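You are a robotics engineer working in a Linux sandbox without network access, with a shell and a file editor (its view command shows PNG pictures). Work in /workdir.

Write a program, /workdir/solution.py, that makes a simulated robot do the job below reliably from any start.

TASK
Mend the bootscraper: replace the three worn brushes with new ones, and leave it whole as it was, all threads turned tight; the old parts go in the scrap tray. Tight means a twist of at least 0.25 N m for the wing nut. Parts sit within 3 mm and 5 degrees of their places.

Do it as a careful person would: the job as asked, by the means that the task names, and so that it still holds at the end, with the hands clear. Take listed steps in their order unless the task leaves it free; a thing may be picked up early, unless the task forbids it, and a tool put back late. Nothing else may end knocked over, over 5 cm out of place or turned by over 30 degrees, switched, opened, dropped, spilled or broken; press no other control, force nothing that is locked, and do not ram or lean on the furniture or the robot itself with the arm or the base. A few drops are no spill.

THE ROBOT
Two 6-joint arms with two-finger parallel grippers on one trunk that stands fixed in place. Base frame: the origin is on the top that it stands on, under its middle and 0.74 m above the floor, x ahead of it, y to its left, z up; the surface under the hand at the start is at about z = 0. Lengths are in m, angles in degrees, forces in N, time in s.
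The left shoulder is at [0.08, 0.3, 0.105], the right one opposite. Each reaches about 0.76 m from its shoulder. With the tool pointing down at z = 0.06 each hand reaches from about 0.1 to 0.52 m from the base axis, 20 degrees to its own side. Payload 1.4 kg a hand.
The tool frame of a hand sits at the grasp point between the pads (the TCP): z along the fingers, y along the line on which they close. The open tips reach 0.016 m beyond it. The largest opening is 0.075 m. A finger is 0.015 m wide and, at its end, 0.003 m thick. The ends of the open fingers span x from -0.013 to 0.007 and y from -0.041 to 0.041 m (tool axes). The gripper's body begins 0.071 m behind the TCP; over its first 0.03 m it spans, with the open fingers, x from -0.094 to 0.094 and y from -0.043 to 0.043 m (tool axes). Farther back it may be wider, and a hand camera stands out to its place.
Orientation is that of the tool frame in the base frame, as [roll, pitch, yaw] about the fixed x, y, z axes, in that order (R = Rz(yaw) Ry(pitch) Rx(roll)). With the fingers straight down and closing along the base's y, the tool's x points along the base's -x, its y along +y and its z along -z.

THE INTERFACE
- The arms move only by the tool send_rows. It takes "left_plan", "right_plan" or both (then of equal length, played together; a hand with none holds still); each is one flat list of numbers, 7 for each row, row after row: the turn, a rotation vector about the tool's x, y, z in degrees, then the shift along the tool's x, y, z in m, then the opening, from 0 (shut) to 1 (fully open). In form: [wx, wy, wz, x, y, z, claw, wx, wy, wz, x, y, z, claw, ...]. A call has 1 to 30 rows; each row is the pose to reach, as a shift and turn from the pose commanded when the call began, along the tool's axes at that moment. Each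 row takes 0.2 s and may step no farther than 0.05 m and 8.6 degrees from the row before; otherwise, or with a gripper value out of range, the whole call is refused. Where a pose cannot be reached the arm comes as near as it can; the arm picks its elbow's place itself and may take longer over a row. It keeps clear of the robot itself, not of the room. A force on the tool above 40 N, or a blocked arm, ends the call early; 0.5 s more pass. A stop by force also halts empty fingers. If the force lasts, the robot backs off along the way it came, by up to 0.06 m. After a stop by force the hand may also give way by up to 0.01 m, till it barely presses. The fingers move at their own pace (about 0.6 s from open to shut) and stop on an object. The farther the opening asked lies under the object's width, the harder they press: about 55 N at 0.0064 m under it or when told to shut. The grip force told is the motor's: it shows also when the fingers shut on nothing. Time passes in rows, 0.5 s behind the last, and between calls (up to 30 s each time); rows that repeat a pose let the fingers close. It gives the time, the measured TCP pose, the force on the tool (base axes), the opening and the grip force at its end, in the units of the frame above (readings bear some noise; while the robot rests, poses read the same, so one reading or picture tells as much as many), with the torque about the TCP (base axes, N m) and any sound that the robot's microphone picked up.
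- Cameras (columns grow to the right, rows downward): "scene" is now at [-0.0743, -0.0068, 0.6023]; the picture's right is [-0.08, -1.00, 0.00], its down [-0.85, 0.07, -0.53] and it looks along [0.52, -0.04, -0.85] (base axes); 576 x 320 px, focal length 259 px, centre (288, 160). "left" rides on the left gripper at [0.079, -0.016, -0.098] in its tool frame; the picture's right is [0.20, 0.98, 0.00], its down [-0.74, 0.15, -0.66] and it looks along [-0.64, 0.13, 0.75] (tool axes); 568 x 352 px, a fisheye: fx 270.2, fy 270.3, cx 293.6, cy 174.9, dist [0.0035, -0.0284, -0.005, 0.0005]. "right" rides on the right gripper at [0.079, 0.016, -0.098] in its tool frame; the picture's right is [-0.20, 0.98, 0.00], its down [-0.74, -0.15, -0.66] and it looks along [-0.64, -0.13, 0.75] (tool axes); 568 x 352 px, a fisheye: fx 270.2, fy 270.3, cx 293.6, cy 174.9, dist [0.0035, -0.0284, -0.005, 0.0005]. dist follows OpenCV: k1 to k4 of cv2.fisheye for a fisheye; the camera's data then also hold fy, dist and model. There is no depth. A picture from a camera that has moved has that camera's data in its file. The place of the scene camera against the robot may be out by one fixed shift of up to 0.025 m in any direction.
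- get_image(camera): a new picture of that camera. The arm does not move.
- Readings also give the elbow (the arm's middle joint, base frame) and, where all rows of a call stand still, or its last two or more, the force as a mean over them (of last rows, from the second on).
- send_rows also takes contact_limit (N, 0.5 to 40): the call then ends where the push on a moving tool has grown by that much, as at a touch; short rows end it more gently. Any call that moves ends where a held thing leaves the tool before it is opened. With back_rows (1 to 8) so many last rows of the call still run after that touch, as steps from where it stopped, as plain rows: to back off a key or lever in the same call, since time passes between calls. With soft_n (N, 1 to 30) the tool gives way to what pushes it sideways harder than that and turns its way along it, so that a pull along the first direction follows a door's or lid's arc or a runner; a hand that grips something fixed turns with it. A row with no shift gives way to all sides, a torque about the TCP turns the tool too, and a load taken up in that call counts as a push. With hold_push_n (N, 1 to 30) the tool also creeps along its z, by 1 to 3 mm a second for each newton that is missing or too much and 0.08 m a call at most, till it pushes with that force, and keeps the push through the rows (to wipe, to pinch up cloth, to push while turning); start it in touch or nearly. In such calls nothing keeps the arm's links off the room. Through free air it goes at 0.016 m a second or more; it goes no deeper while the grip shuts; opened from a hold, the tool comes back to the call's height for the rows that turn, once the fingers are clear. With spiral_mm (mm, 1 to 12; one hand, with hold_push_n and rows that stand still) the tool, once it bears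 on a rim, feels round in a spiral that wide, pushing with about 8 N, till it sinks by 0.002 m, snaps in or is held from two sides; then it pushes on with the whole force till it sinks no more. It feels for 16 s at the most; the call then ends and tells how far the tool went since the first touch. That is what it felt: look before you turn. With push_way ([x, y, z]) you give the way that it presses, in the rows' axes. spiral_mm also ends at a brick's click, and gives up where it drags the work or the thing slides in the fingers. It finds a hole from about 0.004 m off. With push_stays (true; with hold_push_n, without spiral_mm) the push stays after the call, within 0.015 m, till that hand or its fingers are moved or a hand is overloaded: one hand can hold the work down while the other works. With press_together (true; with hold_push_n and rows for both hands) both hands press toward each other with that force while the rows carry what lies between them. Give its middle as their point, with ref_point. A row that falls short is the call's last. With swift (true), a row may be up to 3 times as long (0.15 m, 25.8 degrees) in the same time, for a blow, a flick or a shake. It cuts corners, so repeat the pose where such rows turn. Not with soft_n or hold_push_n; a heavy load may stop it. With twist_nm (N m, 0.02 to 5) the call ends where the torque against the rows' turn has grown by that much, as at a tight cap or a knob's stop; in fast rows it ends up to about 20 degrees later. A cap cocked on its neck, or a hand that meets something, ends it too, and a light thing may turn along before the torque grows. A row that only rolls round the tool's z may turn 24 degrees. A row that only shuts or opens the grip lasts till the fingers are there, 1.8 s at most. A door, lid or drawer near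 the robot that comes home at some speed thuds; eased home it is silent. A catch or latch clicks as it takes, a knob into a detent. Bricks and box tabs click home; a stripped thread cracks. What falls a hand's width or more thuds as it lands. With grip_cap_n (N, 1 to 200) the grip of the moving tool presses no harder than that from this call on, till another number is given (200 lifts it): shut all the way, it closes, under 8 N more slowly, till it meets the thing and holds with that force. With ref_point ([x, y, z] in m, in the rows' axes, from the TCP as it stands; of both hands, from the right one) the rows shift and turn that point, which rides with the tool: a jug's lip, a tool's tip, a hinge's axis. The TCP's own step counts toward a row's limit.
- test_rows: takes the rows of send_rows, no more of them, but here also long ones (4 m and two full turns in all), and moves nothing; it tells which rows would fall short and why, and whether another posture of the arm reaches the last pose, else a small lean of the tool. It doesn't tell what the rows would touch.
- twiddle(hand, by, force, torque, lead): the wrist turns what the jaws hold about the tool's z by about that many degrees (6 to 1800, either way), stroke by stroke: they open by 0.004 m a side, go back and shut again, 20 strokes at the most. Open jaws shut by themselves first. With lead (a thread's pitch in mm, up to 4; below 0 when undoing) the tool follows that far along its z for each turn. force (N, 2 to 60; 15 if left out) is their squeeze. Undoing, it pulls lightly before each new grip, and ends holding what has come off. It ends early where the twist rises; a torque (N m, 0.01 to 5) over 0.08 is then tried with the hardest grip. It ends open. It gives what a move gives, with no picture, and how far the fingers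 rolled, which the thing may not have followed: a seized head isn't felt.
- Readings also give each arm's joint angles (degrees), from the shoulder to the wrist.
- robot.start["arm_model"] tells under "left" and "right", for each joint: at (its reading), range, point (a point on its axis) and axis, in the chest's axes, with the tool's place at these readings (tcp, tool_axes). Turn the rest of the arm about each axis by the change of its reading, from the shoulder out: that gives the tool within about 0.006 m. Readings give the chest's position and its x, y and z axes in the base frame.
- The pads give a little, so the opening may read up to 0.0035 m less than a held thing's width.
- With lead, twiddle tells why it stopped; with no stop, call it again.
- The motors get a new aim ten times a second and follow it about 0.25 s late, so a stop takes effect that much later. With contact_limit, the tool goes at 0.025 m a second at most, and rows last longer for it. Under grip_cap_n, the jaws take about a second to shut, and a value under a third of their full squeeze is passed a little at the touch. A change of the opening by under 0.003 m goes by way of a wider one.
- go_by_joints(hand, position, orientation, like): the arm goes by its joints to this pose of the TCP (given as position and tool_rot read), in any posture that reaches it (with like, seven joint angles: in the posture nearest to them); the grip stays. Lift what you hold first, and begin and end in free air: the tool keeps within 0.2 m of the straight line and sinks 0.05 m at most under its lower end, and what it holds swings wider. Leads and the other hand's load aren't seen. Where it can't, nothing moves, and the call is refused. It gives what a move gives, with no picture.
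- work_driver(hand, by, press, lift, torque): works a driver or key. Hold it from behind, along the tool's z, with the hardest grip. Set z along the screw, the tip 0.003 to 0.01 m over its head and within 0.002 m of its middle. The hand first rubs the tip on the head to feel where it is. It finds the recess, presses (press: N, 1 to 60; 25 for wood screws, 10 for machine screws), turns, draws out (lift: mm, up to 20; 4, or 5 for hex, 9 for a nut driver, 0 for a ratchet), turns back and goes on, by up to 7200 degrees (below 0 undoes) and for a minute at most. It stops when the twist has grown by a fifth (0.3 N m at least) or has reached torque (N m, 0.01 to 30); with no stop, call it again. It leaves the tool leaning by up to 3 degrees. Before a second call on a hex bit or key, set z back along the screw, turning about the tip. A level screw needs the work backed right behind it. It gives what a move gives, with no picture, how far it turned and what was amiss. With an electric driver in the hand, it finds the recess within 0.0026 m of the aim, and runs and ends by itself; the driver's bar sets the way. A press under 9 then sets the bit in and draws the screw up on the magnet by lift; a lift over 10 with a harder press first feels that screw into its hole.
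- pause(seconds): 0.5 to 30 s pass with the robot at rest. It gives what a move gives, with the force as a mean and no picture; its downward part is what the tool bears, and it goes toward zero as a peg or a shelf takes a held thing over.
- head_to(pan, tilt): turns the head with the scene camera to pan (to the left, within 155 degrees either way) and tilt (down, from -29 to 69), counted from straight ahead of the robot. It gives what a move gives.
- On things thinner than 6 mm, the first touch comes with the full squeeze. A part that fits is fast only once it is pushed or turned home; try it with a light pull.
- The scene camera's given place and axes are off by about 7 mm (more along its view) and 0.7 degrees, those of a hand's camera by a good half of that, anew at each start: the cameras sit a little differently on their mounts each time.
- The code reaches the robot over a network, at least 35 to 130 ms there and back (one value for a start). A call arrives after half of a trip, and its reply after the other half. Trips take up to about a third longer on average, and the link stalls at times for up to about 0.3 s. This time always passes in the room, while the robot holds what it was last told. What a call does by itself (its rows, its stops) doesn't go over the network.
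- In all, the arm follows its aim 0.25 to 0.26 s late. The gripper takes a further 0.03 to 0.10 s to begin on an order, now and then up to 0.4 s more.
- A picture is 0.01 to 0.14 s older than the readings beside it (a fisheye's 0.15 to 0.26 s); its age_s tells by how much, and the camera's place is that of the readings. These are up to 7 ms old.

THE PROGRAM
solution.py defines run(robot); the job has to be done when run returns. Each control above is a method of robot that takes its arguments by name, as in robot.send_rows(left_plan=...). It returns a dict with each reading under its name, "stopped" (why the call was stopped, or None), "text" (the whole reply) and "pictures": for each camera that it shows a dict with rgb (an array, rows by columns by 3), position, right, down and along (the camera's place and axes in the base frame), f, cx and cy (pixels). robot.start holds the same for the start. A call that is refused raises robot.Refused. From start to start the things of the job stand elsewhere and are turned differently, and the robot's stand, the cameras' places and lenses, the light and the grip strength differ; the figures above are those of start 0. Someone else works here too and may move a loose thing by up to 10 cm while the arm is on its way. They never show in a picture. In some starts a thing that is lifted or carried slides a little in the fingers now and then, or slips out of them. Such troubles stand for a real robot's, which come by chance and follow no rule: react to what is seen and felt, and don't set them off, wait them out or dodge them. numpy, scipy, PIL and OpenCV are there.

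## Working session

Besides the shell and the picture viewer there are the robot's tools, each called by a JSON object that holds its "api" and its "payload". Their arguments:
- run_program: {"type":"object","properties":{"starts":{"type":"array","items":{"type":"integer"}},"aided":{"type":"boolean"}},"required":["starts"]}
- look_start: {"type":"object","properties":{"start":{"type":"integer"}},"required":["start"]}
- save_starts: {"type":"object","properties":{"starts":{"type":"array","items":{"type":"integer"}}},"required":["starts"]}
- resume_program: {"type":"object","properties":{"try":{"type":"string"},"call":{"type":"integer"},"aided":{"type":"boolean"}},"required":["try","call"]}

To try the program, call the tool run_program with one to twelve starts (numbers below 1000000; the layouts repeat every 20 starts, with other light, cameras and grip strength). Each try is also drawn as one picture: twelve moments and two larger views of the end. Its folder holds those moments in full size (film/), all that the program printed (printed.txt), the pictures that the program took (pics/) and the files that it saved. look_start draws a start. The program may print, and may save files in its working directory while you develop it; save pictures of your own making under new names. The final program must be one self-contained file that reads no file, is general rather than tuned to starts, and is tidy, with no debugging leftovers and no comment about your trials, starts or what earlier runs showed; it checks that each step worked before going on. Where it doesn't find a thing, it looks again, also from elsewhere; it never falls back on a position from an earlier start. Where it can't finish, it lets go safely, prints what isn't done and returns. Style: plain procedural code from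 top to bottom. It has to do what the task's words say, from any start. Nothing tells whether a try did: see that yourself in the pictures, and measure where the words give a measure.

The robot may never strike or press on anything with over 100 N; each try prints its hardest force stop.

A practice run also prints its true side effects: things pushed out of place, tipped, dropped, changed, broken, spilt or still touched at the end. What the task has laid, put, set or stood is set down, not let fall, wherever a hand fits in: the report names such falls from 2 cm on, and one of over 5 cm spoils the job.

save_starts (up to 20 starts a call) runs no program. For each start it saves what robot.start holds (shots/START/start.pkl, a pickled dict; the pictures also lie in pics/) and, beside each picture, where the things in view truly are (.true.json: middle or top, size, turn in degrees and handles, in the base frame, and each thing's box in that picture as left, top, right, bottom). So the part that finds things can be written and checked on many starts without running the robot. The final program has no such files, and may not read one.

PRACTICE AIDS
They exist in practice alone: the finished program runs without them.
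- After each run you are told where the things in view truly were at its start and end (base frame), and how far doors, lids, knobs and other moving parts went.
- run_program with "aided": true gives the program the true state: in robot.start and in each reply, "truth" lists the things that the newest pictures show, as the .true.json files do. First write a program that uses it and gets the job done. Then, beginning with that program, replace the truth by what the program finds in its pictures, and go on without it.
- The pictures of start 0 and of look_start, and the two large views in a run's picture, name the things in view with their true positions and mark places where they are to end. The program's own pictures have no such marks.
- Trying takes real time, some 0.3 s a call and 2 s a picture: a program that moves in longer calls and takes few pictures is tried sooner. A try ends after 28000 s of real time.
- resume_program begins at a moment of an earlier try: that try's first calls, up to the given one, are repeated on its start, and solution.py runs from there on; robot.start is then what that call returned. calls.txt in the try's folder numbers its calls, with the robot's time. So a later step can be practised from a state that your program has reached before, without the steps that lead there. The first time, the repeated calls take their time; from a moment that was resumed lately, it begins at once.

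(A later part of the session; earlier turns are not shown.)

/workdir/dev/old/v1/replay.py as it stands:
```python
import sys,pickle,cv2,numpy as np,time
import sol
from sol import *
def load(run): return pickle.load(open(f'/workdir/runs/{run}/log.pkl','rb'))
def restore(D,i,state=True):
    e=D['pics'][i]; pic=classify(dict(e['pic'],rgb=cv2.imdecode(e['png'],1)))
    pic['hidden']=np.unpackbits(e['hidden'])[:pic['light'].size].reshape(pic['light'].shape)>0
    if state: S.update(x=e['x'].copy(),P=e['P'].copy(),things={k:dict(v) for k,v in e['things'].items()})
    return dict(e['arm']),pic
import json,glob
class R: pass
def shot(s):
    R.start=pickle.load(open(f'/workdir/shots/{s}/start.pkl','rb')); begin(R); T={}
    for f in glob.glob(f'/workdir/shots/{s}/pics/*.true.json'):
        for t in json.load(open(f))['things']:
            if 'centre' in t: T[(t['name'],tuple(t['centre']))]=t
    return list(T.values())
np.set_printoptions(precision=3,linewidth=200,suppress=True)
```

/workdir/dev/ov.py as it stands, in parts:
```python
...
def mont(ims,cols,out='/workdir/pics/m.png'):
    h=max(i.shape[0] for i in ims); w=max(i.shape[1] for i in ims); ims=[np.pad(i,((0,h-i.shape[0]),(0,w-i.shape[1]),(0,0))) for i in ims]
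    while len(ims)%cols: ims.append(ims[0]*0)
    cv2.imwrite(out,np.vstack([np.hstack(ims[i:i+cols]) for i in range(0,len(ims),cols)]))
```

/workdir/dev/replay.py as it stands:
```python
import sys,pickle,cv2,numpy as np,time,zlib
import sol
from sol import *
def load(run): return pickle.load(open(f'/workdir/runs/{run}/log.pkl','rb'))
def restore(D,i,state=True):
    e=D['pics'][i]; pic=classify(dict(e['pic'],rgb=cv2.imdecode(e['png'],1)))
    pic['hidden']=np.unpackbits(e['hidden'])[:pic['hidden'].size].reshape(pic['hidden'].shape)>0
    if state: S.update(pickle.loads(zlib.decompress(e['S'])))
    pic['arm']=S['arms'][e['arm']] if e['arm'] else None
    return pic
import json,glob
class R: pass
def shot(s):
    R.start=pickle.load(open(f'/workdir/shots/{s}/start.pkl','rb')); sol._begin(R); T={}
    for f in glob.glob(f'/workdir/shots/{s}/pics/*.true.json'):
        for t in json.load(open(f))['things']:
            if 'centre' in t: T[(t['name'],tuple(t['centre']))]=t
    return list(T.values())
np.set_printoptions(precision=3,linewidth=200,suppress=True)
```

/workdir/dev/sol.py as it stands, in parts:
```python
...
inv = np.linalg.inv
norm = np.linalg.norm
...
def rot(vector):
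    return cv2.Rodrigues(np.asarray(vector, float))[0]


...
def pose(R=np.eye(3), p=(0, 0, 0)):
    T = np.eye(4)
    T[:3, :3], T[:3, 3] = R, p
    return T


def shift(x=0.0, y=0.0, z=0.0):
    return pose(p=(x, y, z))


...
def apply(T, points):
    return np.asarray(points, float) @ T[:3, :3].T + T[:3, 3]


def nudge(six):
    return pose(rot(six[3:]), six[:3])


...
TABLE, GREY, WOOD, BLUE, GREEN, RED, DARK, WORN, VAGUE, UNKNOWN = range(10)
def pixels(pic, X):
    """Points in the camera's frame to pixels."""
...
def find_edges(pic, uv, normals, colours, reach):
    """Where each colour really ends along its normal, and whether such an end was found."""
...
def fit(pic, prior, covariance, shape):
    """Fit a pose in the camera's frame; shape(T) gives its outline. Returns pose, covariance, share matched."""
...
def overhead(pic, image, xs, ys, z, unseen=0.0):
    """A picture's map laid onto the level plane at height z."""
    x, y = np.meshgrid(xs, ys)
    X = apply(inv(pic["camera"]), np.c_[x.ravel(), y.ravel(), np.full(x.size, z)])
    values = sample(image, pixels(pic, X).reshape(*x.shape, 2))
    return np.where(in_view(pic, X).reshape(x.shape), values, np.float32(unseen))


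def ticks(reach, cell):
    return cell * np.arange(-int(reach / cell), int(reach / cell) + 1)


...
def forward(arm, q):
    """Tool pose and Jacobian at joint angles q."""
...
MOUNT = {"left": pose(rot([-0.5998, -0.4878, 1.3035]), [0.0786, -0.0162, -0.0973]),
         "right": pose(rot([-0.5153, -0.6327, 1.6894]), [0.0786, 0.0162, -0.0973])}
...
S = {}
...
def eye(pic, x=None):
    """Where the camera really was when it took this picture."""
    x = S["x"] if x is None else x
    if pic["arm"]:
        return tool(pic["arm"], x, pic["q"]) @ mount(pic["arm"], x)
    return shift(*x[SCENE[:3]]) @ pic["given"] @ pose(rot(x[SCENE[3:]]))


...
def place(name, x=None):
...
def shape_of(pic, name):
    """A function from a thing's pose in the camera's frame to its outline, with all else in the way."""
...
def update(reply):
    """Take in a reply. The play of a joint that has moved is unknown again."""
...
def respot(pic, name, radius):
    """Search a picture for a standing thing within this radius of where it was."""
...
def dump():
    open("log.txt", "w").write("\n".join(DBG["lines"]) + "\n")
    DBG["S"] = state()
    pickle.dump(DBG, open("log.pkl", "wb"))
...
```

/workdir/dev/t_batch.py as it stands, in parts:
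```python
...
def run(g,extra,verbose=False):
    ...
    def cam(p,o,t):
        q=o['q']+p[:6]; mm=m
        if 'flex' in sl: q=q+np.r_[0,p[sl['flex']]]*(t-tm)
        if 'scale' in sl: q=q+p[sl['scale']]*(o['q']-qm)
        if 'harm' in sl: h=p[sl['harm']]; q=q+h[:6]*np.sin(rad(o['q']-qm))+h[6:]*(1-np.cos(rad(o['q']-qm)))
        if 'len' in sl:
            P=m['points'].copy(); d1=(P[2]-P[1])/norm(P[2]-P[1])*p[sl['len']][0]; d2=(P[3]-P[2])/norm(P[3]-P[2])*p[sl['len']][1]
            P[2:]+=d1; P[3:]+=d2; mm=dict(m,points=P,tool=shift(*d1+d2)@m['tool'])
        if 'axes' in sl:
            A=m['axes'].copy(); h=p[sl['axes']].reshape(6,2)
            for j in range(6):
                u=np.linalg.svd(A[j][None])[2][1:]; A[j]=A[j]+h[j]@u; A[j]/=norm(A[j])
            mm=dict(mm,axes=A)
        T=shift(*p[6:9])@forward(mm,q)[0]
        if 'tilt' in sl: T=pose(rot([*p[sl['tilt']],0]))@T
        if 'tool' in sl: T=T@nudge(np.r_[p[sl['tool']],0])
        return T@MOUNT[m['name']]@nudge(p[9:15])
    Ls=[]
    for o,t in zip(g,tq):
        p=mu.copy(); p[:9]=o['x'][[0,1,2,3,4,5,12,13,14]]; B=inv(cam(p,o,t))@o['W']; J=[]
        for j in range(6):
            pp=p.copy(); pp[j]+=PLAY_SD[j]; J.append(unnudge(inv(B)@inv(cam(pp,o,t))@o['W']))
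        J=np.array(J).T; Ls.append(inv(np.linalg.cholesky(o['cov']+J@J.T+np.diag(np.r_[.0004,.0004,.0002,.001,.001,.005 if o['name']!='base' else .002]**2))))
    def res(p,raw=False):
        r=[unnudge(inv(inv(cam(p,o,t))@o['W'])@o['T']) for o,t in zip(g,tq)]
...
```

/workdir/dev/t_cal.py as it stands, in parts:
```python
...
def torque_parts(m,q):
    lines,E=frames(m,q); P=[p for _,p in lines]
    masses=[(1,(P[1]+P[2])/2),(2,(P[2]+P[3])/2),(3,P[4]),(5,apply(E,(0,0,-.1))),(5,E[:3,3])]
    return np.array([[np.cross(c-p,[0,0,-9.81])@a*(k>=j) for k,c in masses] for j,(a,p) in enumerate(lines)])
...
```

```bash
cd /workdir/dev; grep CREEP ../runs/010_start4/log.txt | head -8; cat > t_ba_collect.py <<'EOF'
from t_cal import *
for run in sys.argv[1:]:
    D=load(run); out=[]; mv=[m for m in D['moves']][-40:]
    for k,i in enumerate(range(len(D['pics'])-40,len(D['pics']))):
        pic=restore(D,i); prior=inv(eye(pic))@place('base'); sh=shape_of(pic,'base')
        T,after,share=fit(pic,prior,np.diag(np.r_[.003,.003,.003,.01,.01,.015]**2)*(9 if k<2 else 1),sh)
        points,normals,colours=sh(T); uv=pixels(pic,apply(T,points)); found,ok=find_edges(pic,uv,normals,colours,4); ok&=np.abs(((found-uv)*normals).sum(1))<2.5
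        out.append(dict(q=pic['q'],dir=np.sign(mv[k]['qs']-pic['q']),points=points[ok],normals=normals[ok],found=found[ok],colours=colours[ok],T=T,share=share,i=i))
    S.update(pickle.loads(D['S'])); a=S['arms'][pic['arm']['name']]
    b=[t for t in D['truth'] if t['name'].startswith('boots')] or [t for e in D['pics'] for t in e['truth'] if t['name'].startswith('boots')]
    pickle.dump((a,{k:pic[k] for k in('f','fy','cx','cy','dist')},S['x'][a['index']],shift(*b[0]['centre'][:2]),out),open('/tmp/ba_%s.pkl'%run,'wb'))
EOF
python3 t_ba_collect.py 010_start4 010_start12 & python3 t_ba_collect.py 010_start0 010_start5; wait
cat > t_ba.py <<'EOF'
from t_cal import *
def solve(run,extra,verbose=1):
    m,cam,x,B,g=pickle.load(open('/tmp/ba_%s.pkl'%run,'rb'))
    for o in g: o['t']=torque_parts(m,o['q'])@[1.2,1,.5,.8,0]
    sd=np.r_[1,1,1,3,3,3,.012,.012,.005,[.004]*3,[.006]*3]; sl={}
    ex={'flex':np.array([2.,2]),'play':np.full(6,.3),'lens':np.array([.02,3,3,.02]),'plate':np.full(4,.002),'side':np.full(5,.002),'bias':np.full(2,1.),'scale':np.full(6,.03),'sign':np.full(2,.3)}
    for k in extra: sl[k]=slice(len(sd),len(sd)+len(ex[k])); sd=np.r_[sd,ex[k]]
    def one(p,o,dq=0):
        q=o['q']+p[:6]+dq; c=cam; P=o['points'].copy(); blue=o['colours']==BLUE
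        if 'flex' in sl: q[3:5]+=p[sl['flex']]*o['t'][3:5]
        if 'sign' in sl: q[3:5]+=p[sl['sign']]*np.tanh(o['t'][3:5]/.05)
        if 'play' in sl: q=q+p[sl['play']]*o['dir']
        if 'scale' in sl: q=q+p[sl['scale']]*(o['q']-[0,20,80,75,90,0])
        if 'lens' in sl: l=p[sl['lens']]; c=dict(f=cam['f']*(1+l[0]),fy=cam['fy']*(1+l[0]),cx=cam['cx']+l[1],cy=cam['cy']+l[2],dist=cam['dist']+[l[3],0,0,0])
        if 'plate' in sl: l=p[sl['plate']]; P[blue]+=np.c_[l[0]*P[blue,0]/.105,l[1]*P[blue,1]/.135,np.where(P[blue,2]<.0045,l[2],l[3])]
        if 'side' in sl: l=p[sl['side']]; Q=P[~blue]; P[~blue]+=np.c_[l[0]*Q[:,0]/.088,np.sign(Q[:,1])*np.where(np.abs(Q[:,1])>.095,l[1],l[2]),np.where(Q[:,2]>.05,l[3],l[4])]
        T=inv(shift(*p[6:9])@forward(m,q)[0]@MOUNT[m['name']]@nudge(p[9:15]))@B
        r=((o['found']-pixels(c,apply(T,P)))*o['normals']).sum(1)
        if 'bias' in sl: r=r-np.where(blue,*p[sl['bias']])
        return r
    p=0*sd; p[:15]=x[[0,1,2,3,4,5,12,13,14,15,16,17,18,19,20]]; psd=np.array([.12,.08,.08,.12,.25,.15]); dq=[np.zeros(6) for o in g]
    for it in range(5):
        A=np.diag(sd**-2.); b=-p/sd**2; keep=[]; tot=[]
        for o,d in zip(g,dq):
            r=one(p,o,d); w=1/(1+(r/(3 if it<2 else .7))**2)/1.0
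            J=np.stack([(one(p+1e-3*sd*e,o,d)-r)/(1e-3*sd@e) for e in np.eye(len(p))],1); K=J[:,:6]
            Q=inv(K.T@(K*w[:,None])+np.diag(psd**-2)); C=J.T@(K*w[:,None]); u=-K.T@(w*r)-d/psd**2
            A+=J.T@(J*w[:,None])-C@Q@C.T; b+=-J.T@(w*r)-C@Q@u; keep.append((Q,C,u)); tot.append(r)
        step=np.linalg.solve(A,b); p=p+step; dq=[d+Q@(u-C.T@step) for d,(Q,C,u) in zip(dq,keep)]
    print('  ',extra,'px %.2f'%np.concatenate(tot).std(),'play',np.std(dq,0).round(2),p[:6].round(1),(1000*p[6:12]).round(1),{k:(p[v]*(1000 if k in('plate','side') else 1)).round(3 if k in('lens','scale') else 2) for k,v in sl.items()},flush=True)
if __name__=='__main__':
  for run in sys.argv[1:]:
    print(run)
    for extra in [],['flex','play'],['flex','play','lens'],['flex','play','plate','side','bias'],['flex','play','plate','side','bias','lens','sign']: solve(run,extra)
EOF
python3 t_ba.py 010_start4 010_start12 > /tmp/a.txt & python3 t_ba.py 010_start0 010_start5; wait; cat /tmp/a.txt
```

```text
CREEP [-0.   -0.02  0.07 -0.05  0.   -0.  ] [ 0.01 -0.02  0.02 -0.   -0.    0.01]
CREEP [ 0.01  0.02 -0.02  0.    0.    0.01] [-0.02  0.   -0.01  0.   -0.   -0.02]
CREEP [-0.01  0.11 -0.05 -0.02  0.01 -0.12] [-0.02 -0.02  0.06 -0.07 -0.09 -0.03]
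CREEP [-0.04  0.04 -0.08  0.03 -0.01 -0.04] [-0.    0.   -0.03  0.02 -0.   -0.  ]
CREEP [-0.04  0.07 -0.04  0.1  -0.05 -0.01] [ 0.02 -0.01  0.01  0.01  0.    0.02]
CREEP [-0.03  0.03 -0.04  0.    0.01  0.07] [ 0.    0.01 -0.03  0.03  0.    0.  ]
CREEP [-0.01 -0.08  0.13 -0.05 -0.02 -0.11] [ 0.01 -0.01  0.01  0.    0.    0.01]
CREEP [ 0.04  0.02 -0.02  0.    0.01  0.04] [-0.    0.   -0.03  0.02 -0.   -0.  ]
010_start0
   [] px 0.41 play [0.13 0.12 0.12 0.12 0.15 0.13] [ 1.6  0.1  0.   1.   3.8 -5.4] [ 0.6  4.5 -5.2  1.6  4.5 -6.2] {}
   ['flex', 'play'] px 0.40 play [0.09 0.12 0.11 0.11 0.11 0.12] [ 1.4  0.1 -0.2  1.   3.9 -5.5] [ 0.2  5.1 -5.2  1.5  3.8 -5.8] {'flex': array([ 0.46, -0.33]), 'play': array([-0.13,  0.06,  0.05, -0.03, -0.04, -0.04])}
   ['flex', 'play', 'lens'] px 0.37 play [0.09 0.11 0.11 0.1  0.11 0.1 ] [ 1.3 -0.1  0.3  0.8  3.8 -6. ] [ 0.5  6.  -5.3  2.6  4.  -3.2] {'flex': array([ 0.36, -0.77]), 'play': array([-0.13,  0.03,  0.01, -0.03, -0.04, -0.05]), 'lens': array([-0.012,  2.607, -3.23 ,  0.006])}
   ['flex', 'play', 'plate', 'side', 'bias'] px 0.28 play [0.08 0.08 0.08 0.08 0.14 0.1 ] [ 1.4 -0.1 -0.3  1.3  3.7 -5.6] [ 2.6  5.5 -6.9  1.7  1.9 -4.7] {'flex': array([0.6 , 0.29]), 'play': array([-0.14,  0.02,  0.  , -0.04, -0.04, -0.07]), 'plate': array([-1.24, -1.09,  1.54, -0.18]), 'side': array([-1.14, -0.15,  0.36, -0.81,  0.55]), 'bias': array([0.14, 0.18])}
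   ['flex', 'play', 'plate', 'side', 'bias', 'lens', 'sign'] px 0.28 play [0.08 0.08 0.08 0.07 0.13 0.11] [ 1.4 -0.1 -0.3  1.3  3.7 -5.7] [ 2.5  5.4 -6.9  2.2  2.  -4.1] {'flex': array([ 0.23, -0.13]), 'play': array([-0.14,  0.02,  0.01, -0.05, -0.04, -0.07]), 'plate': array([-1.25, -1.03,  1.66, -0.4 ]), 'side': array([-1.08, -0.02,  0.59, -0.75,  0.59]), 'bias': array([0.43, 0.28]), 'lens': array([-0.005,  1.101, -0.524,  0.001]), 'sign': array([0.11, 0.06])}
010_start5
   [] px 0.40 play [0.1  0.07 0.06 0.07 0.12 0.09] [-0.3  0.5 -0.7 -3.4  0.4  1.2] [-19.   -1.    0.5  -2.3   5.6   2. ] {}
   ['flex', 'play'] px 0.40 play [0.06 0.07 0.06 0.06 0.09 0.08] [-0.3  0.6 -0.5 -3.7  0.3  1.1] [-19.3  -0.8   1.9  -2.4   4.9   2.1] {'flex': array([0.25, 0.17]), 'play': array([-0.18,  0.05,  0.04,  0.  , -0.08, -0.05])}
   ['flex', 'play', 'lens'] px 0.39 play [0.05 0.07 0.06 0.06 0.08 0.07] [-0.4  0.3 -0.2 -3.6  0.4  1. ] [-18.8   0.3   1.   -2.3   5.3   3.9] {'flex': array([ 0.15, -0.29]), 'play': array([-0.18,  0.02,  0.01, -0.01, -0.1 , -0.04]), 'lens': array([-0.009,  0.266, -2.011,  0.005])}
   ['flex', 'play', 'plate', 'side', 'bias'] px 0.33 play [0.04 0.04 0.03 0.04 0.09 0.05] [-0.  -0.  -0.2 -3.6  0.2  1.4] [-16.7  -1.7   0.3  -2.4   4.4   3. ] {'flex': array([0.38, 0.37]), 'play': array([-0.13,  0.02,  0.  , -0.  , -0.08, -0.04]), 'plate': array([-0.27, -0.2 ,  0.71, -0.45]), 'side': array([-0.28,  0.47,  0.5 , -0.31, -0.  ]), 'bias': array([-0.22, -0.01])}
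   ['flex', 'play', 'plate', 'side', 'bias', 'lens', 'sign'] px 0.33 play [0.04 0.04 0.03 0.04 0.09 0.05] [-0.1 -0.  -0.2 -3.6  0.2  1.5] [-16.9  -1.6   0.2  -3.    4.4   3.4] {'flex': array([0.4 , 0.46]), 'play': array([-0.13,  0.02,  0.  , -0.  , -0.08, -0.04]), 'plate': array([-0.3 , -0.25,  0.77, -0.5 ]), 'side': array([-0.27,  0.47,  0.66, -0.3 ,  0.01]), 'bias': array([-0.08,  0.11]), 'lens': array([-0.003, -1.843, -0.199,  0.003]), 'sign': array([-0.  , -0.01])}
010_start4
   [] px 0.38 play [0.1  0.05 0.05 0.07 0.08 0.09] [ 0.5 -0.3  0.1 -0.9  2.3  0.9] [-5.5 -3.2 -3.  -5.4  1.4 -2.6] {}
   ['flex', 'play'] px 0.38 play [0.07 0.05 0.04 0.07 0.08 0.08] [ 0.4 -0.2  0.1 -1.2  2.3  0.8] [-6.  -3.2 -2.1 -5.2  1.2 -2.7] {'flex': array([0.29, 0.25]), 'play': array([-0.14, -0.01, -0.  ,  0.  , -0.05, -0.02])}
   ['flex', 'play', 'lens'] px 0.36 play [0.07 0.04 0.04 0.06 0.1  0.08] [ 0.4 -0.3  0.2 -1.   2.3  0.9] [-5.2 -4.1 -4.1 -4.8  1.7 -1.2] {'flex': array([ 0.  , -0.13]), 'play': array([-0.14, -0.02, -0.02, -0.01, -0.04, -0.02]), 'lens': array([-0.01 ,  0.777, -2.532,  0.004])}
   ['flex', 'play', 'plate', 'side', 'bias'] px 0.32 play [0.07 0.03 0.02 0.04 0.06 0.07] [ 0.4 -0.1  0.  -1.2  2.1  0.8] [-5.1 -3.  -1.6 -5.1 -1.  -2.2] {'flex': array([0.48, 0.78]), 'play': array([-0.14, -0.01, -0.02, -0.01, -0.05, -0.04]), 'plate': array([-0.03, -0.01,  0.79, -0.77]), 'side': array([-0.42,  0.18,  0.4 , -0.69,  0.92]), 'bias': array([-0.37,  0.11])}
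   ['flex', 'play', 'plate', 'side', 'bias', 'lens', 'sign'] px 0.31 play [0.07 0.03 0.02 0.04 0.06 0.07] [ 0.4 -0.1 -0.  -1.2  2.2  0.9] [-5.2 -3.  -1.9 -4.9 -1.  -2. ] {'flex': array([0.28, 0.75]), 'play': array([-0.14, -0.01, -0.02, -0.01, -0.04, -0.04]), 'plate': array([ 0.04,  0.11,  0.8 , -0.77]), 'side': array([-0.38,  0.23,  0.59, -0.67,  0.94]), 'bias': array([-0.29,  0.21]), 'lens': array([-0.002,  0.823, -0.886,  0.001]), 'sign': array([ 0.05, -0.05])}
010_start12
   [] px 0.47 play [0.11 0.07 0.06 0.07 0.12 0.11] [-0.6  0.   0.2 -4.  -1.3 -1.4] [-17.7  -0.4  -0.1  -1.7   2.5   1.6] {}
   ['flex', 'play'] px 0.46 play [0.08 0.06 0.05 0.06 0.08 0.1 ] [-0.6  0.2 -0.  -3.9 -1.3 -1.4] [-18.2  -0.3  -0.1  -1.7   2.3   1.5] {'flex': array([0.16, 0.05]), 'play': array([-0.17,  0.03,  0.04, -0.03, -0.11, -0.02])}
   ['flex', 'play', 'lens'] px 0.45 play [0.07 0.06 0.06 0.06 0.08 0.09] [-0.7  0.1  0.1 -3.8 -1.2 -1.4] [-18.1  -1.3  -1.5  -1.2   2.7   3.1] {'flex': array([-0.05, -0.54]), 'play': array([-0.17,  0.01,  0.02, -0.04, -0.12, -0.03]), 'lens': array([-0.009,  1.11 , -2.955,  0.005])}
   ['flex', 'play', 'plate', 'side', 'bias'] px 0.40 play [0.05 0.04 0.04 0.05 0.07 0.08] [-0.5  0.1 -0.1 -3.8 -1.3 -1.3] [-16.9   0.   -1.   -1.5   0.5   2.3] {'flex': array([0.27, 0.5 ]), 'play': array([-0.17,  0.01,  0.  , -0.04, -0.09, -0.04]), 'plate': array([-0.61, -0.45,  0.95, -0.8 ]), 'side': array([-0.76,  0.09,  0.33, -0.78,  0.8 ]), 'bias': array([-0.12,  0.13])}
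   ['flex', 'play', 'plate', 'side', 'bias', 'lens', 'sign'] px 0.40 play [0.05 0.04 0.04 0.05 0.07 0.08] [-0.5  0.1 -0.2 -3.8 -1.3 -1.2] [-17.2  -0.1  -1.   -0.9   0.4   2.3] {'flex': array([0.1 , 0.42]), 'play': array([-0.17,  0.01,  0.01, -0.04, -0.1 , -0.05]), 'plate': array([-0.43, -0.29,  0.8 , -0.7 ]), 'side': array([-0.65,  0.17,  0.42, -0.77,  0.84]), 'bias': array([-0.2 ,  0.13]), 'lens': array([-0.001,  1.747, -0.973,  0.002]), 'sign': array([ 0.05, -0.  ])}
```

```bash
cd /workdir/dev; python3 - <<'EOF'
s=open('t_ba.py').read()
s=s.replace("'sign':np.full(2,.3)}","'sign':np.full(2,.3),'round':np.full(2,.003),'tilt':np.full(2,.01),'len':np.full(2,.004),'size':np.full(1,.02),'z':np.full(2,.002)}")
s=s.replace("        T=inv(shift(*p[6:9])@forward(m,q)[0]@MOUNT[m['name']]@nudge(p[9:15]))@B\n","""        mm=m
        if 'len' in sl:
            Q=m['points'].copy(); d1=(Q[2]-Q[1])/norm(Q[2]-Q[1])*p[sl['len']][0]; d2=(Q[3]-Q[2])/norm(Q[3]-Q[2])*p[sl['len']][1]
            Q[2:]+=d1; Q[3:]+=d2; mm=dict(m,points=Q,tool=shift(*d1+d2)@m['tool'])
        A=shift(*p[6:9])
        if 'tilt' in sl: A=A@shift(*m['points'][0])@pose(rot([*p[sl['tilt']],0]))@shift(*-m['points'][0])
        T=inv(A@forward(mm,q)[0]@MOUNT[m['name']]@nudge(p[9:15]))@B
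        if 'round' in sl:
            if 'sg' not in o:
                a=np.abs(P); sg=np.zeros_like(P)
                sg[:,0]=np.sign(P[:,0])*(np.abs(a[:,0]-np.where(blue,.105,.088))<1e-5)
                sg[:,1]=np.sign(P[:,1])*np.where(blue,np.abs(a[:,1]-.135)<1e-5,1.*(np.abs(a[:,1]-.1135)<1e-5)-(np.abs(a[:,1]-.0775)<1e-5))
                sg[:,2]=1.*(np.abs(P[:,2]-np.where(blue,.007,.086))<1e-5)-(np.abs(P[:,2]-np.where(blue,.002,.022))<1e-5)
                e=1.-np.abs(sg); n=np.cross(e,P-inv(T)[:3,3]); n/=norm(n,axis=1)[:,None]+1e-12; n*=np.sign((n*sg).sum(1))[:,None]; o['sg']=sg; o['n']=n
            P[blue,2]+=np.where(o['sg'][blue,2]>0,.001,0)+np.where(o['sg'][blue,2]<0,-.002,0)
            if 'z' in sl: P[blue,2]+=np.where(o['sg'][blue,2]>0,p[sl['z']][1],0)+np.where(o['sg'][blue,2]<0,p[sl['z']][0],0)
            P+=np.where(blue,*p[sl['round']])[:,None]*(o['n']-o['sg'])
        if 'size' in sl: P=P*(1+p[sl['size']])
""")
s=s.replace("k in('plate','side')","k in('plate','side','round','len','tilt','size','z')")
s=s[:s.index("    for extra in")]+"    for extra in ['round'],['round','bias'],['round','bias','z'],['round','bias','size'],['round','bias','tilt'],['round','bias','len'],['round','bias','scale']: solve(run,['flex','play']+extra)\n"
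s=s.replace("print('  ',extra,","print('  ',extra[2:],").replace("for k,v in sl.items()},flush","for k,v in sl.items() if k!='play'},flush").replace("'px %.2f'","'px %.3f'")
open('t_ba.py','w').write(s)
EOF
python3 t_ba.py 010_start4 010_start12 > /tmp/a.txt & python3 t_ba.py 010_start0 010_start5; wait; cat /tmp/a.txt
```

```text
010_start0
   ['round'] px 0.334 play [0.09 0.11 0.1  0.09 0.16 0.12] [ 1.4 -0.2  0.1  1.1  3.9 -5.6] [ 2.4  5.7 -7.7  1.9  3.2 -5.7] {'flex': array([ 0.39, -0.01]), 'round': array([6.23, 2.41])}
   ['round', 'bias'] px 0.329 play [0.09 0.1  0.1  0.09 0.16 0.12] [ 1.3 -0.3  0.2  1.   3.8 -5.6] [ 2.1  6.  -7.2  1.8  2.6 -5.1] {'flex': array([0.52, 0.07]), 'round': array([4.9 , 2.42]), 'bias': array([-0.47, -0.06])}
   ['round', 'bias', 'z'] px 0.298 play [0.09 0.1  0.1  0.09 0.16 0.12] [ 1.3 -0.3  0.1  1.1  3.8 -5.6] [ 2.2  6.  -6.5  1.8  2.5 -4.9] {'flex': array([0.54, 0.04]), 'round': array([3.  , 1.47]), 'bias': array([-0.5 , -0.08]), 'z': array([2.02, 0.36])}
   ['round', 'bias', 'size'] px 0.328 play [0.09 0.1  0.1  0.09 0.16 0.12] [ 1.3 -0.3  0.2  1.   3.8 -5.6] [ 2.4  6.2 -7.5  1.8  2.7 -4.9] {'flex': array([0.52, 0.07]), 'round': array([4.88, 2.4 ]), 'bias': array([-0.47, -0.06]), 'size': array([-1.68])}
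   ['round', 'bias', 'tilt'] px 0.295 play [0.06 0.04 0.03 0.06 0.09 0.06] [ 1.6  0.5  0.3  0.6  2.9 -5.2] [ 7.4 -0.4 -5.7  1.7  2.2 -5.1] {'flex': array([0.5 , 0.39]), 'round': array([4.82, 1.57]), 'bias': array([-0.32, -0.04]), 'tilt': array([-12.71, -24.26])}
   ['round', 'bias', 'len'] px 0.328 play [0.08 0.1  0.1  0.09 0.17 0.12] [ 1.3 -0.4  0.4  0.9  3.8 -5.6] [ 1.3  5.7 -6.6  1.8  2.4 -4.8] {'flex': array([0.54, 0.1 ]), 'round': array([4.9 , 2.41]), 'bias': array([-0.49, -0.07]), 'len': array([-0.27,  1.36])}
   ['round', 'bias', 'scale'] px 0.328 play [0.09 0.1  0.1  0.09 0.16 0.1 ] [ 1.3 -0.3  0.7  0.4  3.8 -5.6] [ 2.3  6.  -5.6  1.8  2.6 -5.8] {'flex': array([0.88, 0.61]), 'round': array([4.9 , 2.48]), 'bias': array([-0.48, -0.05]), 'scale': array([ 0.002,  0.004, -0.001,  0.009,  0.011, -0.002])}
010_start5
   ['round'] px 0.351 play [0.05 0.06 0.05 0.05 0.1  0.05] [-0.1  0.2 -0.4 -3.5  0.4  1.3] [-17.3  -0.9  -0.8  -2.2   5.    2.1] {'flex': array([0.21, 0.6 ]), 'round': array([5.13, 1.22])}
   ['round', 'bias'] px 0.343 play [0.04 0.05 0.04 0.05 0.1  0.05] [-0.1 -0.1 -0.1 -3.6  0.3  1.3] [-16.4  -0.9  -1.8  -2.1   5.3   2.6] {'flex': array([0.21, 0.31]), 'round': array([3.91, 1.67]), 'bias': array([-0.53, -0.03])}
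   ['round', 'bias', 'z'] px 0.335 play [0.04 0.05 0.04 0.04 0.1  0.05] [-0.1 -0.1 -0.  -3.7  0.3  1.3] [-16.6  -0.7  -0.5  -2.2   5.    2.8] {'flex': array([0.28, 0.39]), 'round': array([2.87, 1.03]), 'bias': array([-0.53, -0.04]), 'z': array([1.31, 0.26])}
   ['round', 'bias', 'size'] px 0.343 play [0.04 0.05 0.04 0.04 0.1  0.05] [-0.1 -0.  -0.2 -3.6  0.3  1.4] [-16.9  -1.5  -1.2  -2.2   5.1   2.3] {'flex': array([0.21, 0.34]), 'round': array([3.92, 1.7 ]), 'bias': array([-0.55, -0.05]), 'size': array([3.28])}
   ['round', 'bias', 'tilt'] px 0.340 play [0.04 0.04 0.02 0.05 0.1  0.05] [-0.  -0.2 -0.2 -3.5 -0.1  1.5] [-14.8  -3.7  -1.9  -2.2   5.2   2.4] {'flex': array([0.2 , 0.28]), 'round': array([3.67, 1.32]), 'bias': array([-0.52, -0.04]), 'tilt': array([-9.08, -3.8 ])}
   ['round', 'bias', 'len'] px 0.343 play [0.04 0.05 0.04 0.05 0.09 0.05] [-0.1  0.  -0.2 -3.7  0.3  1.4] [-15.2  -0.3  -1.9  -2.1   5.6   2.2] {'flex': array([0.21, 0.37]), 'round': array([3.86, 1.67]), 'bias': array([-0.57, -0.06]), 'len': array([ 0.05, -2.01])}
   ['round', 'bias', 'scale'] px 0.343 play [0.04 0.05 0.04 0.04 0.08 0.05] [ 0.  -0.2  0.1 -3.6  0.3  1.3] [-15.5  -0.3  -2.1  -2.    5.4   2.1] {'flex': array([0.13, 0.32]), 'round': array([3.92, 1.77]), 'bias': array([-0.56, -0.04]), 'scale': array([-0.003,  0.005, -0.003, -0.005, -0.   , -0.001])}
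010_start4
   ['round'] px 0.319 play [0.07 0.04 0.03 0.05 0.08 0.07] [ 0.4 -0.4  0.  -1.   2.2  0.8] [-4.9 -3.7 -3.8 -5.2 -0.2 -1.9] {'flex': array([0.52, 0.49]), 'round': array([5.78, 1.85])}
   ['round', 'bias'] px 0.314 play [0.07 0.04 0.03 0.04 0.07 0.07] [ 0.4 -0.3  0.  -1.1  2.2  0.8] [-5.1 -3.6 -3.3 -5.1 -0.8 -1.6] {'flex': array([0.58, 0.77]), 'round': array([4.54, 1.99]), 'bias': array([-0.43, -0.01])}
   ['round', 'bias', 'z'] px 0.308 play [0.07 0.03 0.03 0.04 0.07 0.07] [ 0.4 -0.3 -0.  -1.1  2.2  0.8] [-5.1 -3.6 -3.  -5.1 -0.7 -1.5] {'flex': array([0.56, 0.74]), 'round': array([3.65, 1.53]), 'bias': array([-0.42, -0.01]), 'z': array([1.13, 0.22])}
   ['round', 'bias', 'size'] px 0.314 play [0.07 0.04 0.03 0.04 0.07 0.07] [ 0.4 -0.3  0.  -1.2  2.2  0.8] [-5.3 -3.5 -2.9 -5.1 -0.9 -1.8] {'flex': array([0.58, 0.78]), 'round': array([4.53, 1.98]), 'bias': array([-0.43, -0.01]), 'size': array([1.17])}
   ['round', 'bias', 'tilt'] px 0.314 play [0.07 0.03 0.02 0.04 0.07 0.06] [ 0.4 -0.3  0.  -1.1  1.9  0.8] [-3.5 -2.2 -3.8 -5.1 -0.7 -1.7] {'flex': array([0.52, 0.67]), 'round': array([4.5 , 1.89]), 'bias': array([-0.43,  0.  ]), 'tilt': array([ 3.97, -5.49])}
   ['round', 'bias', 'len'] px 0.314 play [0.07 0.04 0.03 0.04 0.07 0.07] [ 0.4 -0.3  0.  -1.2  2.2  0.8] [-5.  -3.7 -2.9 -5.1 -0.7 -1.8] {'flex': array([0.59, 0.78]), 'round': array([4.54, 1.99]), 'bias': array([-0.43, -0.  ]), 'len': array([-0.39, -0.17])}
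   ['round', 'bias', 'scale'] px 0.314 play [0.07 0.03 0.03 0.04 0.06 0.07] [ 0.5 -0.3  0.3 -1.4  2.2  0.8] [-5.2 -3.6 -2.5 -5.  -0.8 -1.9] {'flex': array([0.69, 0.79]), 'round': array([4.51, 1.97]), 'bias': array([-0.44, -0.01]), 'scale': array([-0.005,  0.001, -0.002,  0.003,  0.001, -0.001])}
010_start12
   ['round'] px 0.410 play [0.06 0.06 0.05 0.06 0.09 0.09] [-0.6 -0.1 -0.2 -3.6 -1.2 -1.4] [-16.8  -0.9  -3.1  -1.5   1.3   1.9] {'flex': array([0.28, 0.25]), 'round': array([5.56, 1.78])}
   ['round', 'bias'] px 0.409 play [0.06 0.06 0.05 0.06 0.08 0.09] [-0.6 -0.1 -0.2 -3.7 -1.2 -1.4] [-17.   -0.8  -3.1  -1.5   0.9   2.1] {'flex': array([0.31, 0.32]), 'round': array([4.52, 2.06]), 'bias': array([-0.39,  0.03])}
   ['round', 'bias', 'z'] px 0.406 play [0.06 0.05 0.05 0.06 0.08 0.09] [-0.6 -0.1 -0.1 -3.7 -1.2 -1.4] [-16.9  -0.9  -2.5  -1.5   0.9   2.3] {'flex': array([0.3 , 0.34]), 'round': array([3.45, 1.5 ]), 'bias': array([-0.4 ,  0.02]), 'z': array([1.34, 0.16])}
   ['round', 'bias', 'size'] px 0.409 play [0.06 0.06 0.05 0.06 0.08 0.09] [-0.6 -0.1 -0.2 -3.7 -1.2 -1.4] [-17.   -0.8  -3.1  -1.5   0.9   2.1] {'flex': array([0.31, 0.32]), 'round': array([4.52, 2.06]), 'bias': array([-0.39,  0.03]), 'size': array([-0.06])}
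   ['round', 'bias', 'tilt'] px 0.405 play [0.04 0.02 0.02 0.04 0.07 0.07] [-0.6  0.1 -0.  -3.8 -1.8 -1.3] [-13.9   1.9  -3.   -1.3   0.8   2.1] {'flex': array([0.37, 0.41]), 'round': array([4.57, 1.82]), 'bias': array([-0.34,  0.04]), 'tilt': array([  7.82, -12.15])}
   ['round', 'bias', 'len'] px 0.408 play [0.06 0.06 0.05 0.05 0.09 0.09] [-0.6 -0.1 -0.1 -3.7 -1.2 -1.4] [-17.5  -0.6  -2.4  -1.5   0.9   2.2] {'flex': array([0.31, 0.36]), 'round': array([4.59, 2.12]), 'bias': array([-0.37,  0.04]), 'len': array([-0.49,  0.55])}
   ['round', 'bias', 'scale'] px 0.407 play [0.05 0.06 0.05 0.05 0.08 0.09] [-0.5 -0.2  0.4 -4.1 -1.2 -1.4] [-16.5  -1.2  -2.1  -1.5   1.2   1.6] {'flex': array([0.57, 0.55]), 'round': array([4.65, 2.14]), 'bias': array([-0.38,  0.03]), 'scale': array([-0.001,  0.003, -0.001,  0.01 ,  0.004,  0.001])}
```

```bash
cd /workdir/dev
cat > t_tuft.py <<'EOF'
from ov import *
ims=[]
for run,i,name in ('008_start0',48,'new brush 3'),('008_start0',49,'new brush 3'),('008_start0',60,'new brush 1'),('008_start0',61,'new brush 1'),('008_start0',41,'new brush 2'),('008_start0',64,'new brush 1'):
    D=load(run); pic=restore(D,i)
    if i in(48,60): respot(pic,name,.05)
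    pic['camera']=inv(place(name))@eye(pic); xs,ys=ticks(.095,.0002),ticks(.024,.0002)
    im=np.stack([overhead(pic,pic['img'][...,c],xs,ys,.038) for c in (2,1,0)],-1); im=(255*(im/255)**.7).astype(np.uint8)
    for x in range(-90,91,10): cv2.line(im,(int(475+5*x),0),(int(475+5*x),10+10*(x==0)),(0,255,255),1)
    for y in range(-20,21,10): cv2.line(im,(0,120+5*y),(10,120+5*y),(0,255,255),1)
    ims.append(im)
mont(ims,2)
EOF
python3 t_tuft.py
```

```text
(no output)
```

View /workdir/pics/m.png

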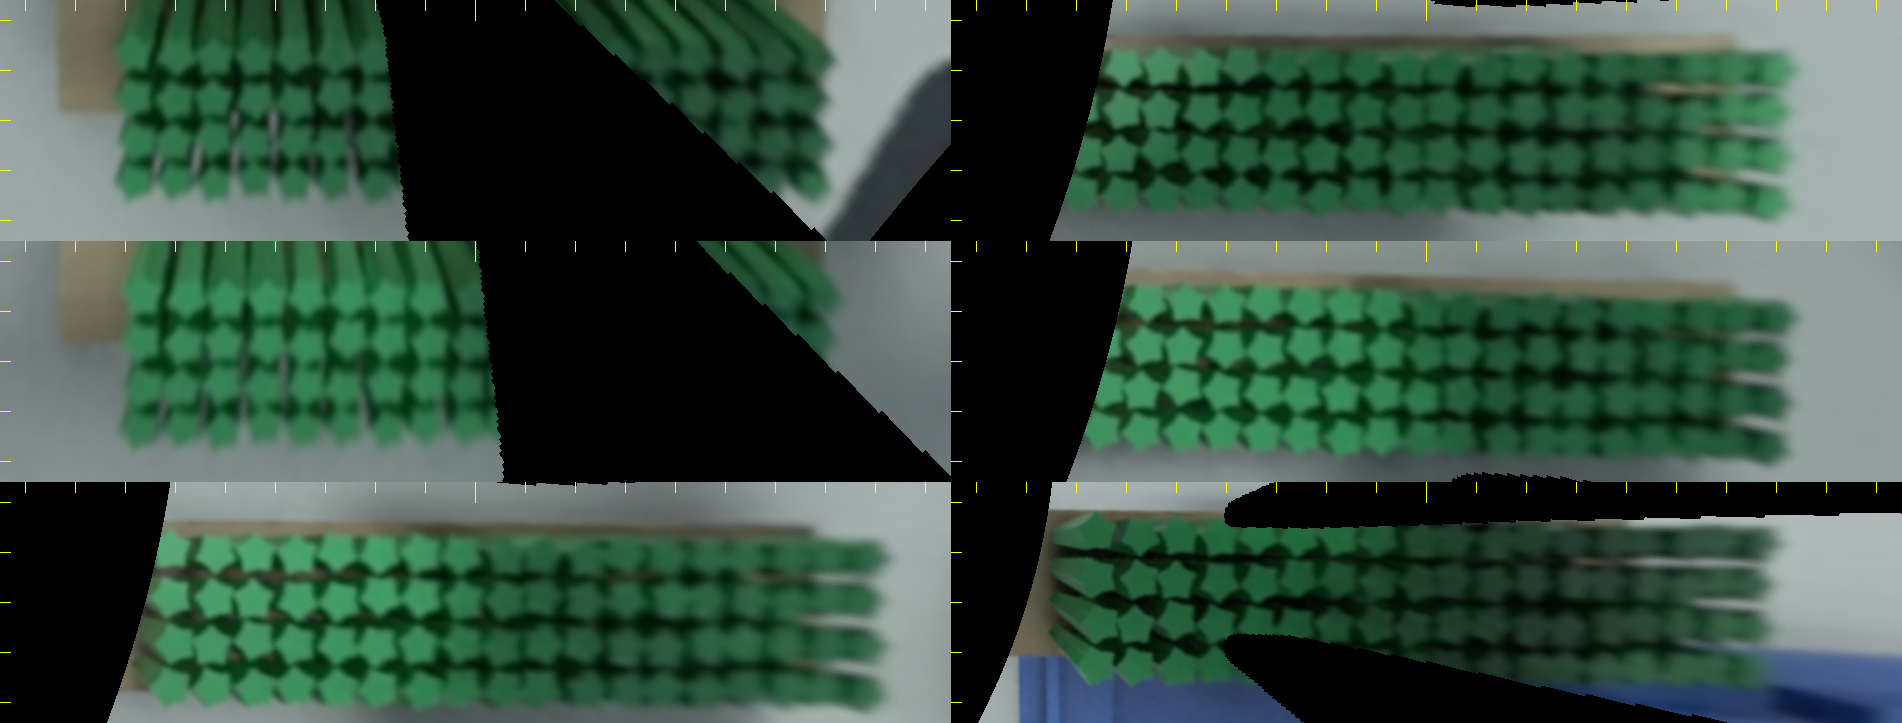

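```bash
cd /workdir/runs; f() { sed -n "$2" $1/log.txt | sed 's/base \[.*//' | cut -c1-190; }; n=$(grep -n TROUBLE 009_start9/log.txt | head -1 | cut -d: -f1); f 009_start9 "$((n-12)),$((n+16))p"; echo; n=$(grep -n "does not come up" 008_start3/log.txt | head -1 | cut -d: -f1); f 008_start3 "$((n-14)),$((n+3))p"; echo; grep -n TROUBLE 008_start3/log.txt 008_start4/log.txt | cut -c1-120
```

```text
 travel height 0.05 room 9.4 rows 15
t25 c16 l [283.1 311.3  49.7] yaw -63.6 z [-4.6  8.9] lag [-0.2 -0.5 -0.4  0.6 -0.4  0.5] F [0.1 0.8 0.4] Mz 0.09 gap 50.0 0.1   
PHOTO 5 left
  spots []
  spots []
 travel height 0.05 room 16.9 rows 16
t30 c18 l [199.6 439.4 149.7] yaw 44.8 z [-0.1  0.1] lag [ 0.4  0.3  0.7 -0.4  0.5 -0.4] F [-1.  -2.7 -3.1] Mz 0.03 gap 50.0 0.1   
PHOTO 6 scene
  spots [('0.55', array([393., 252.,   0.]), -86), ('0.52', array([248., 252.,   0.]), -34)]
   fit 1.00 surprise 0.0 [-0. -0.  0.] [-0.  0. -0.]
  see new brush 3
   fit 0.94 surprise 0.0 [-0.  -0.1 -0.1] [ 0.  -0.   0.2]
TROUBLE the new brush 3 was not at its place
  TEST [245. 253.  20.] every row is in reach
GRIP new brush 3 left [-0.003  0.     0.02 ] lean 10 0
  lookouts 14 [('2.1', array([-0., 70., 30.]), -30), ('2.6', array([-60.,  70.,  30.]), 30)]
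  TEST [284. 312.  50.] every row is in reach
 travel height 0.05 room 17.9 rows 16
t35 c22 l [283.5 311.2  48.3] yaw -63.8 z [-4.8  8.9] lag [-0.2 -0.1 -0.4  0.4 -0.5  0.4] F [1.4 0.8 1.3] Mz 0.03 gap 50.0 0.1   
PHOTO 7 left
  spots []
  spots []
 travel height 0.05 room 17.2 rows 16
t39 c24 l [200.9 439.9 150.4] yaw 44.6 z [-0.  0.] lag [ 0.5  0.6  0.3 -0.3  0.4 -0.5] F [0.7 1.3 0.8] Mz -0.04 gap 50.0 0.1   
PHOTO 8 scene
  spots [('0.54', array([393., 252.,   0.]), -86), ('0.51', array([248., 252.,   0.]), -34)]
   fit 1.00 surprise 0.0 [-0.  0.  0.] [ 0.  0. -0.]
  see new brush 3
   fit 0.94 surprise 0.0 [-0.1  0.1 -0. ] [ 0.  -0.   0.2]

 travel height 0.06 room 7.7 rows 16
t342 c193 r [244.6  99.1  61.9] yaw 89.3 z [ 4.3 -0.9] lag [ 0.6 -1.1  0.6  0.1 -0.2  0.7] F [-5.  -9.  -2.3] Mz -0.07 gap 50.0 0.0   
PHOTO 25 right
  see base
   fit 0.99 surprise 2.6 [ 8.8  4.5 -1.2] [-0.   1.9  0.9]
 travel height 0.08 room 18.6 rows 5
t345 c195 r [321.9 159.   81.9] yaw 90.8 z [ 2.6 23.7] lag [ 0.4 -2.4  3.4 -0.8  0.6  0.5] F [-6.3 -8.3 -4. ] Mz -0.06 gap 50.0 0.2   
PHOTO 26 right
  see base
   fit 0.98 surprise 1.8 [-2.8  0.6 -0.1] [-0.3  0.5 -0.1]
t346 c197 r [322.6 162.2  31.1] yaw 90.2 z [-0.1 19.4] lag [-0.  -0.6 -0.1  0.5  0.4 -0.4] F [-5.  -6.6 -0.9] Mz 0.03 gap 50.0 0.1   
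t347 c198 r [321.7 162.8  30.8] yaw 90.3 z [-0.2 19.6] lag [ 0.1 -1.1  1.  -0.3  0.3 -0.3] F [-2.  -3.6  0.1] Mz 0.01 gap 39.1 53.0   
      TRUE worn brush 1 [323. 193.  27.] -90.0 0 est-true [-1.4 -5.9  0. ] 0.3 
t349 c199 r [321.1 161.   47.9] yaw 90.7 z [ 1.6 22.8] lag [ 0.2  0.5  2.1 -0.9  0.5 -0.1] F [-4.3 -7.3 -3. ] Mz 0.01 gap 39.1 52.5   
TROUBLE the worn brush 1 does not come up
  lookouts 3 [('1.9', array([-60.,   0.,  80.]), -1), ('2.0', array([-0., 70., 80.]), 30)]
  TEST [ 464. -199.  107.] every row is in reach
 travel height 0.15 room 0.2 rows 20

008_start3/log.txt:365:TROUBLE the worn brush 1 does not come up
008_start3/log.txt:445:TROUBLE the worn brush 2 was not at its place
008_start3/log.txt:482:TROUBLE the right arm was held up on its way
008_start3/log.txt:517:TROUBLE the right arm was held up on its way
008_start3/log.txt:552:TROUBLE the right arm was held up on its way
008_start3/log.txt:587:TROUBLE the right arm was held up on its way
008_start3/log.txt:622:TROUBLE the right arm was held up on its way
008_start3/log.txt:641:TROUBLE the worn brush 2 was not at its place
008_start3/log.txt:658:TROUBLE the worn brush 2 was not at its place
008_start4/log.txt:449:TROUBLE the worn brush 2 was not at its place
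008_start4/log.txt:477:TROUBLE the worn brush 2 was not at its place
008_start4/log.txt:511:TROUBLE the left arm was held up on its way
008_start4/log.txt:547:TROUBLE the left arm was held up on its way
008_start4/log.txt:583:TROUBLE the left arm was held up on its way
008_start4/log.txt:619:TROUBLE the left arm was held up on its way
008_start4/log.txt:655:TROUBLE the left arm was held up on its way
008_start4/log.txt:691:TROUBLE the left arm was held up on its way
008_start4/log.txt:727:TROUBLE the left arm was held up on its way
```

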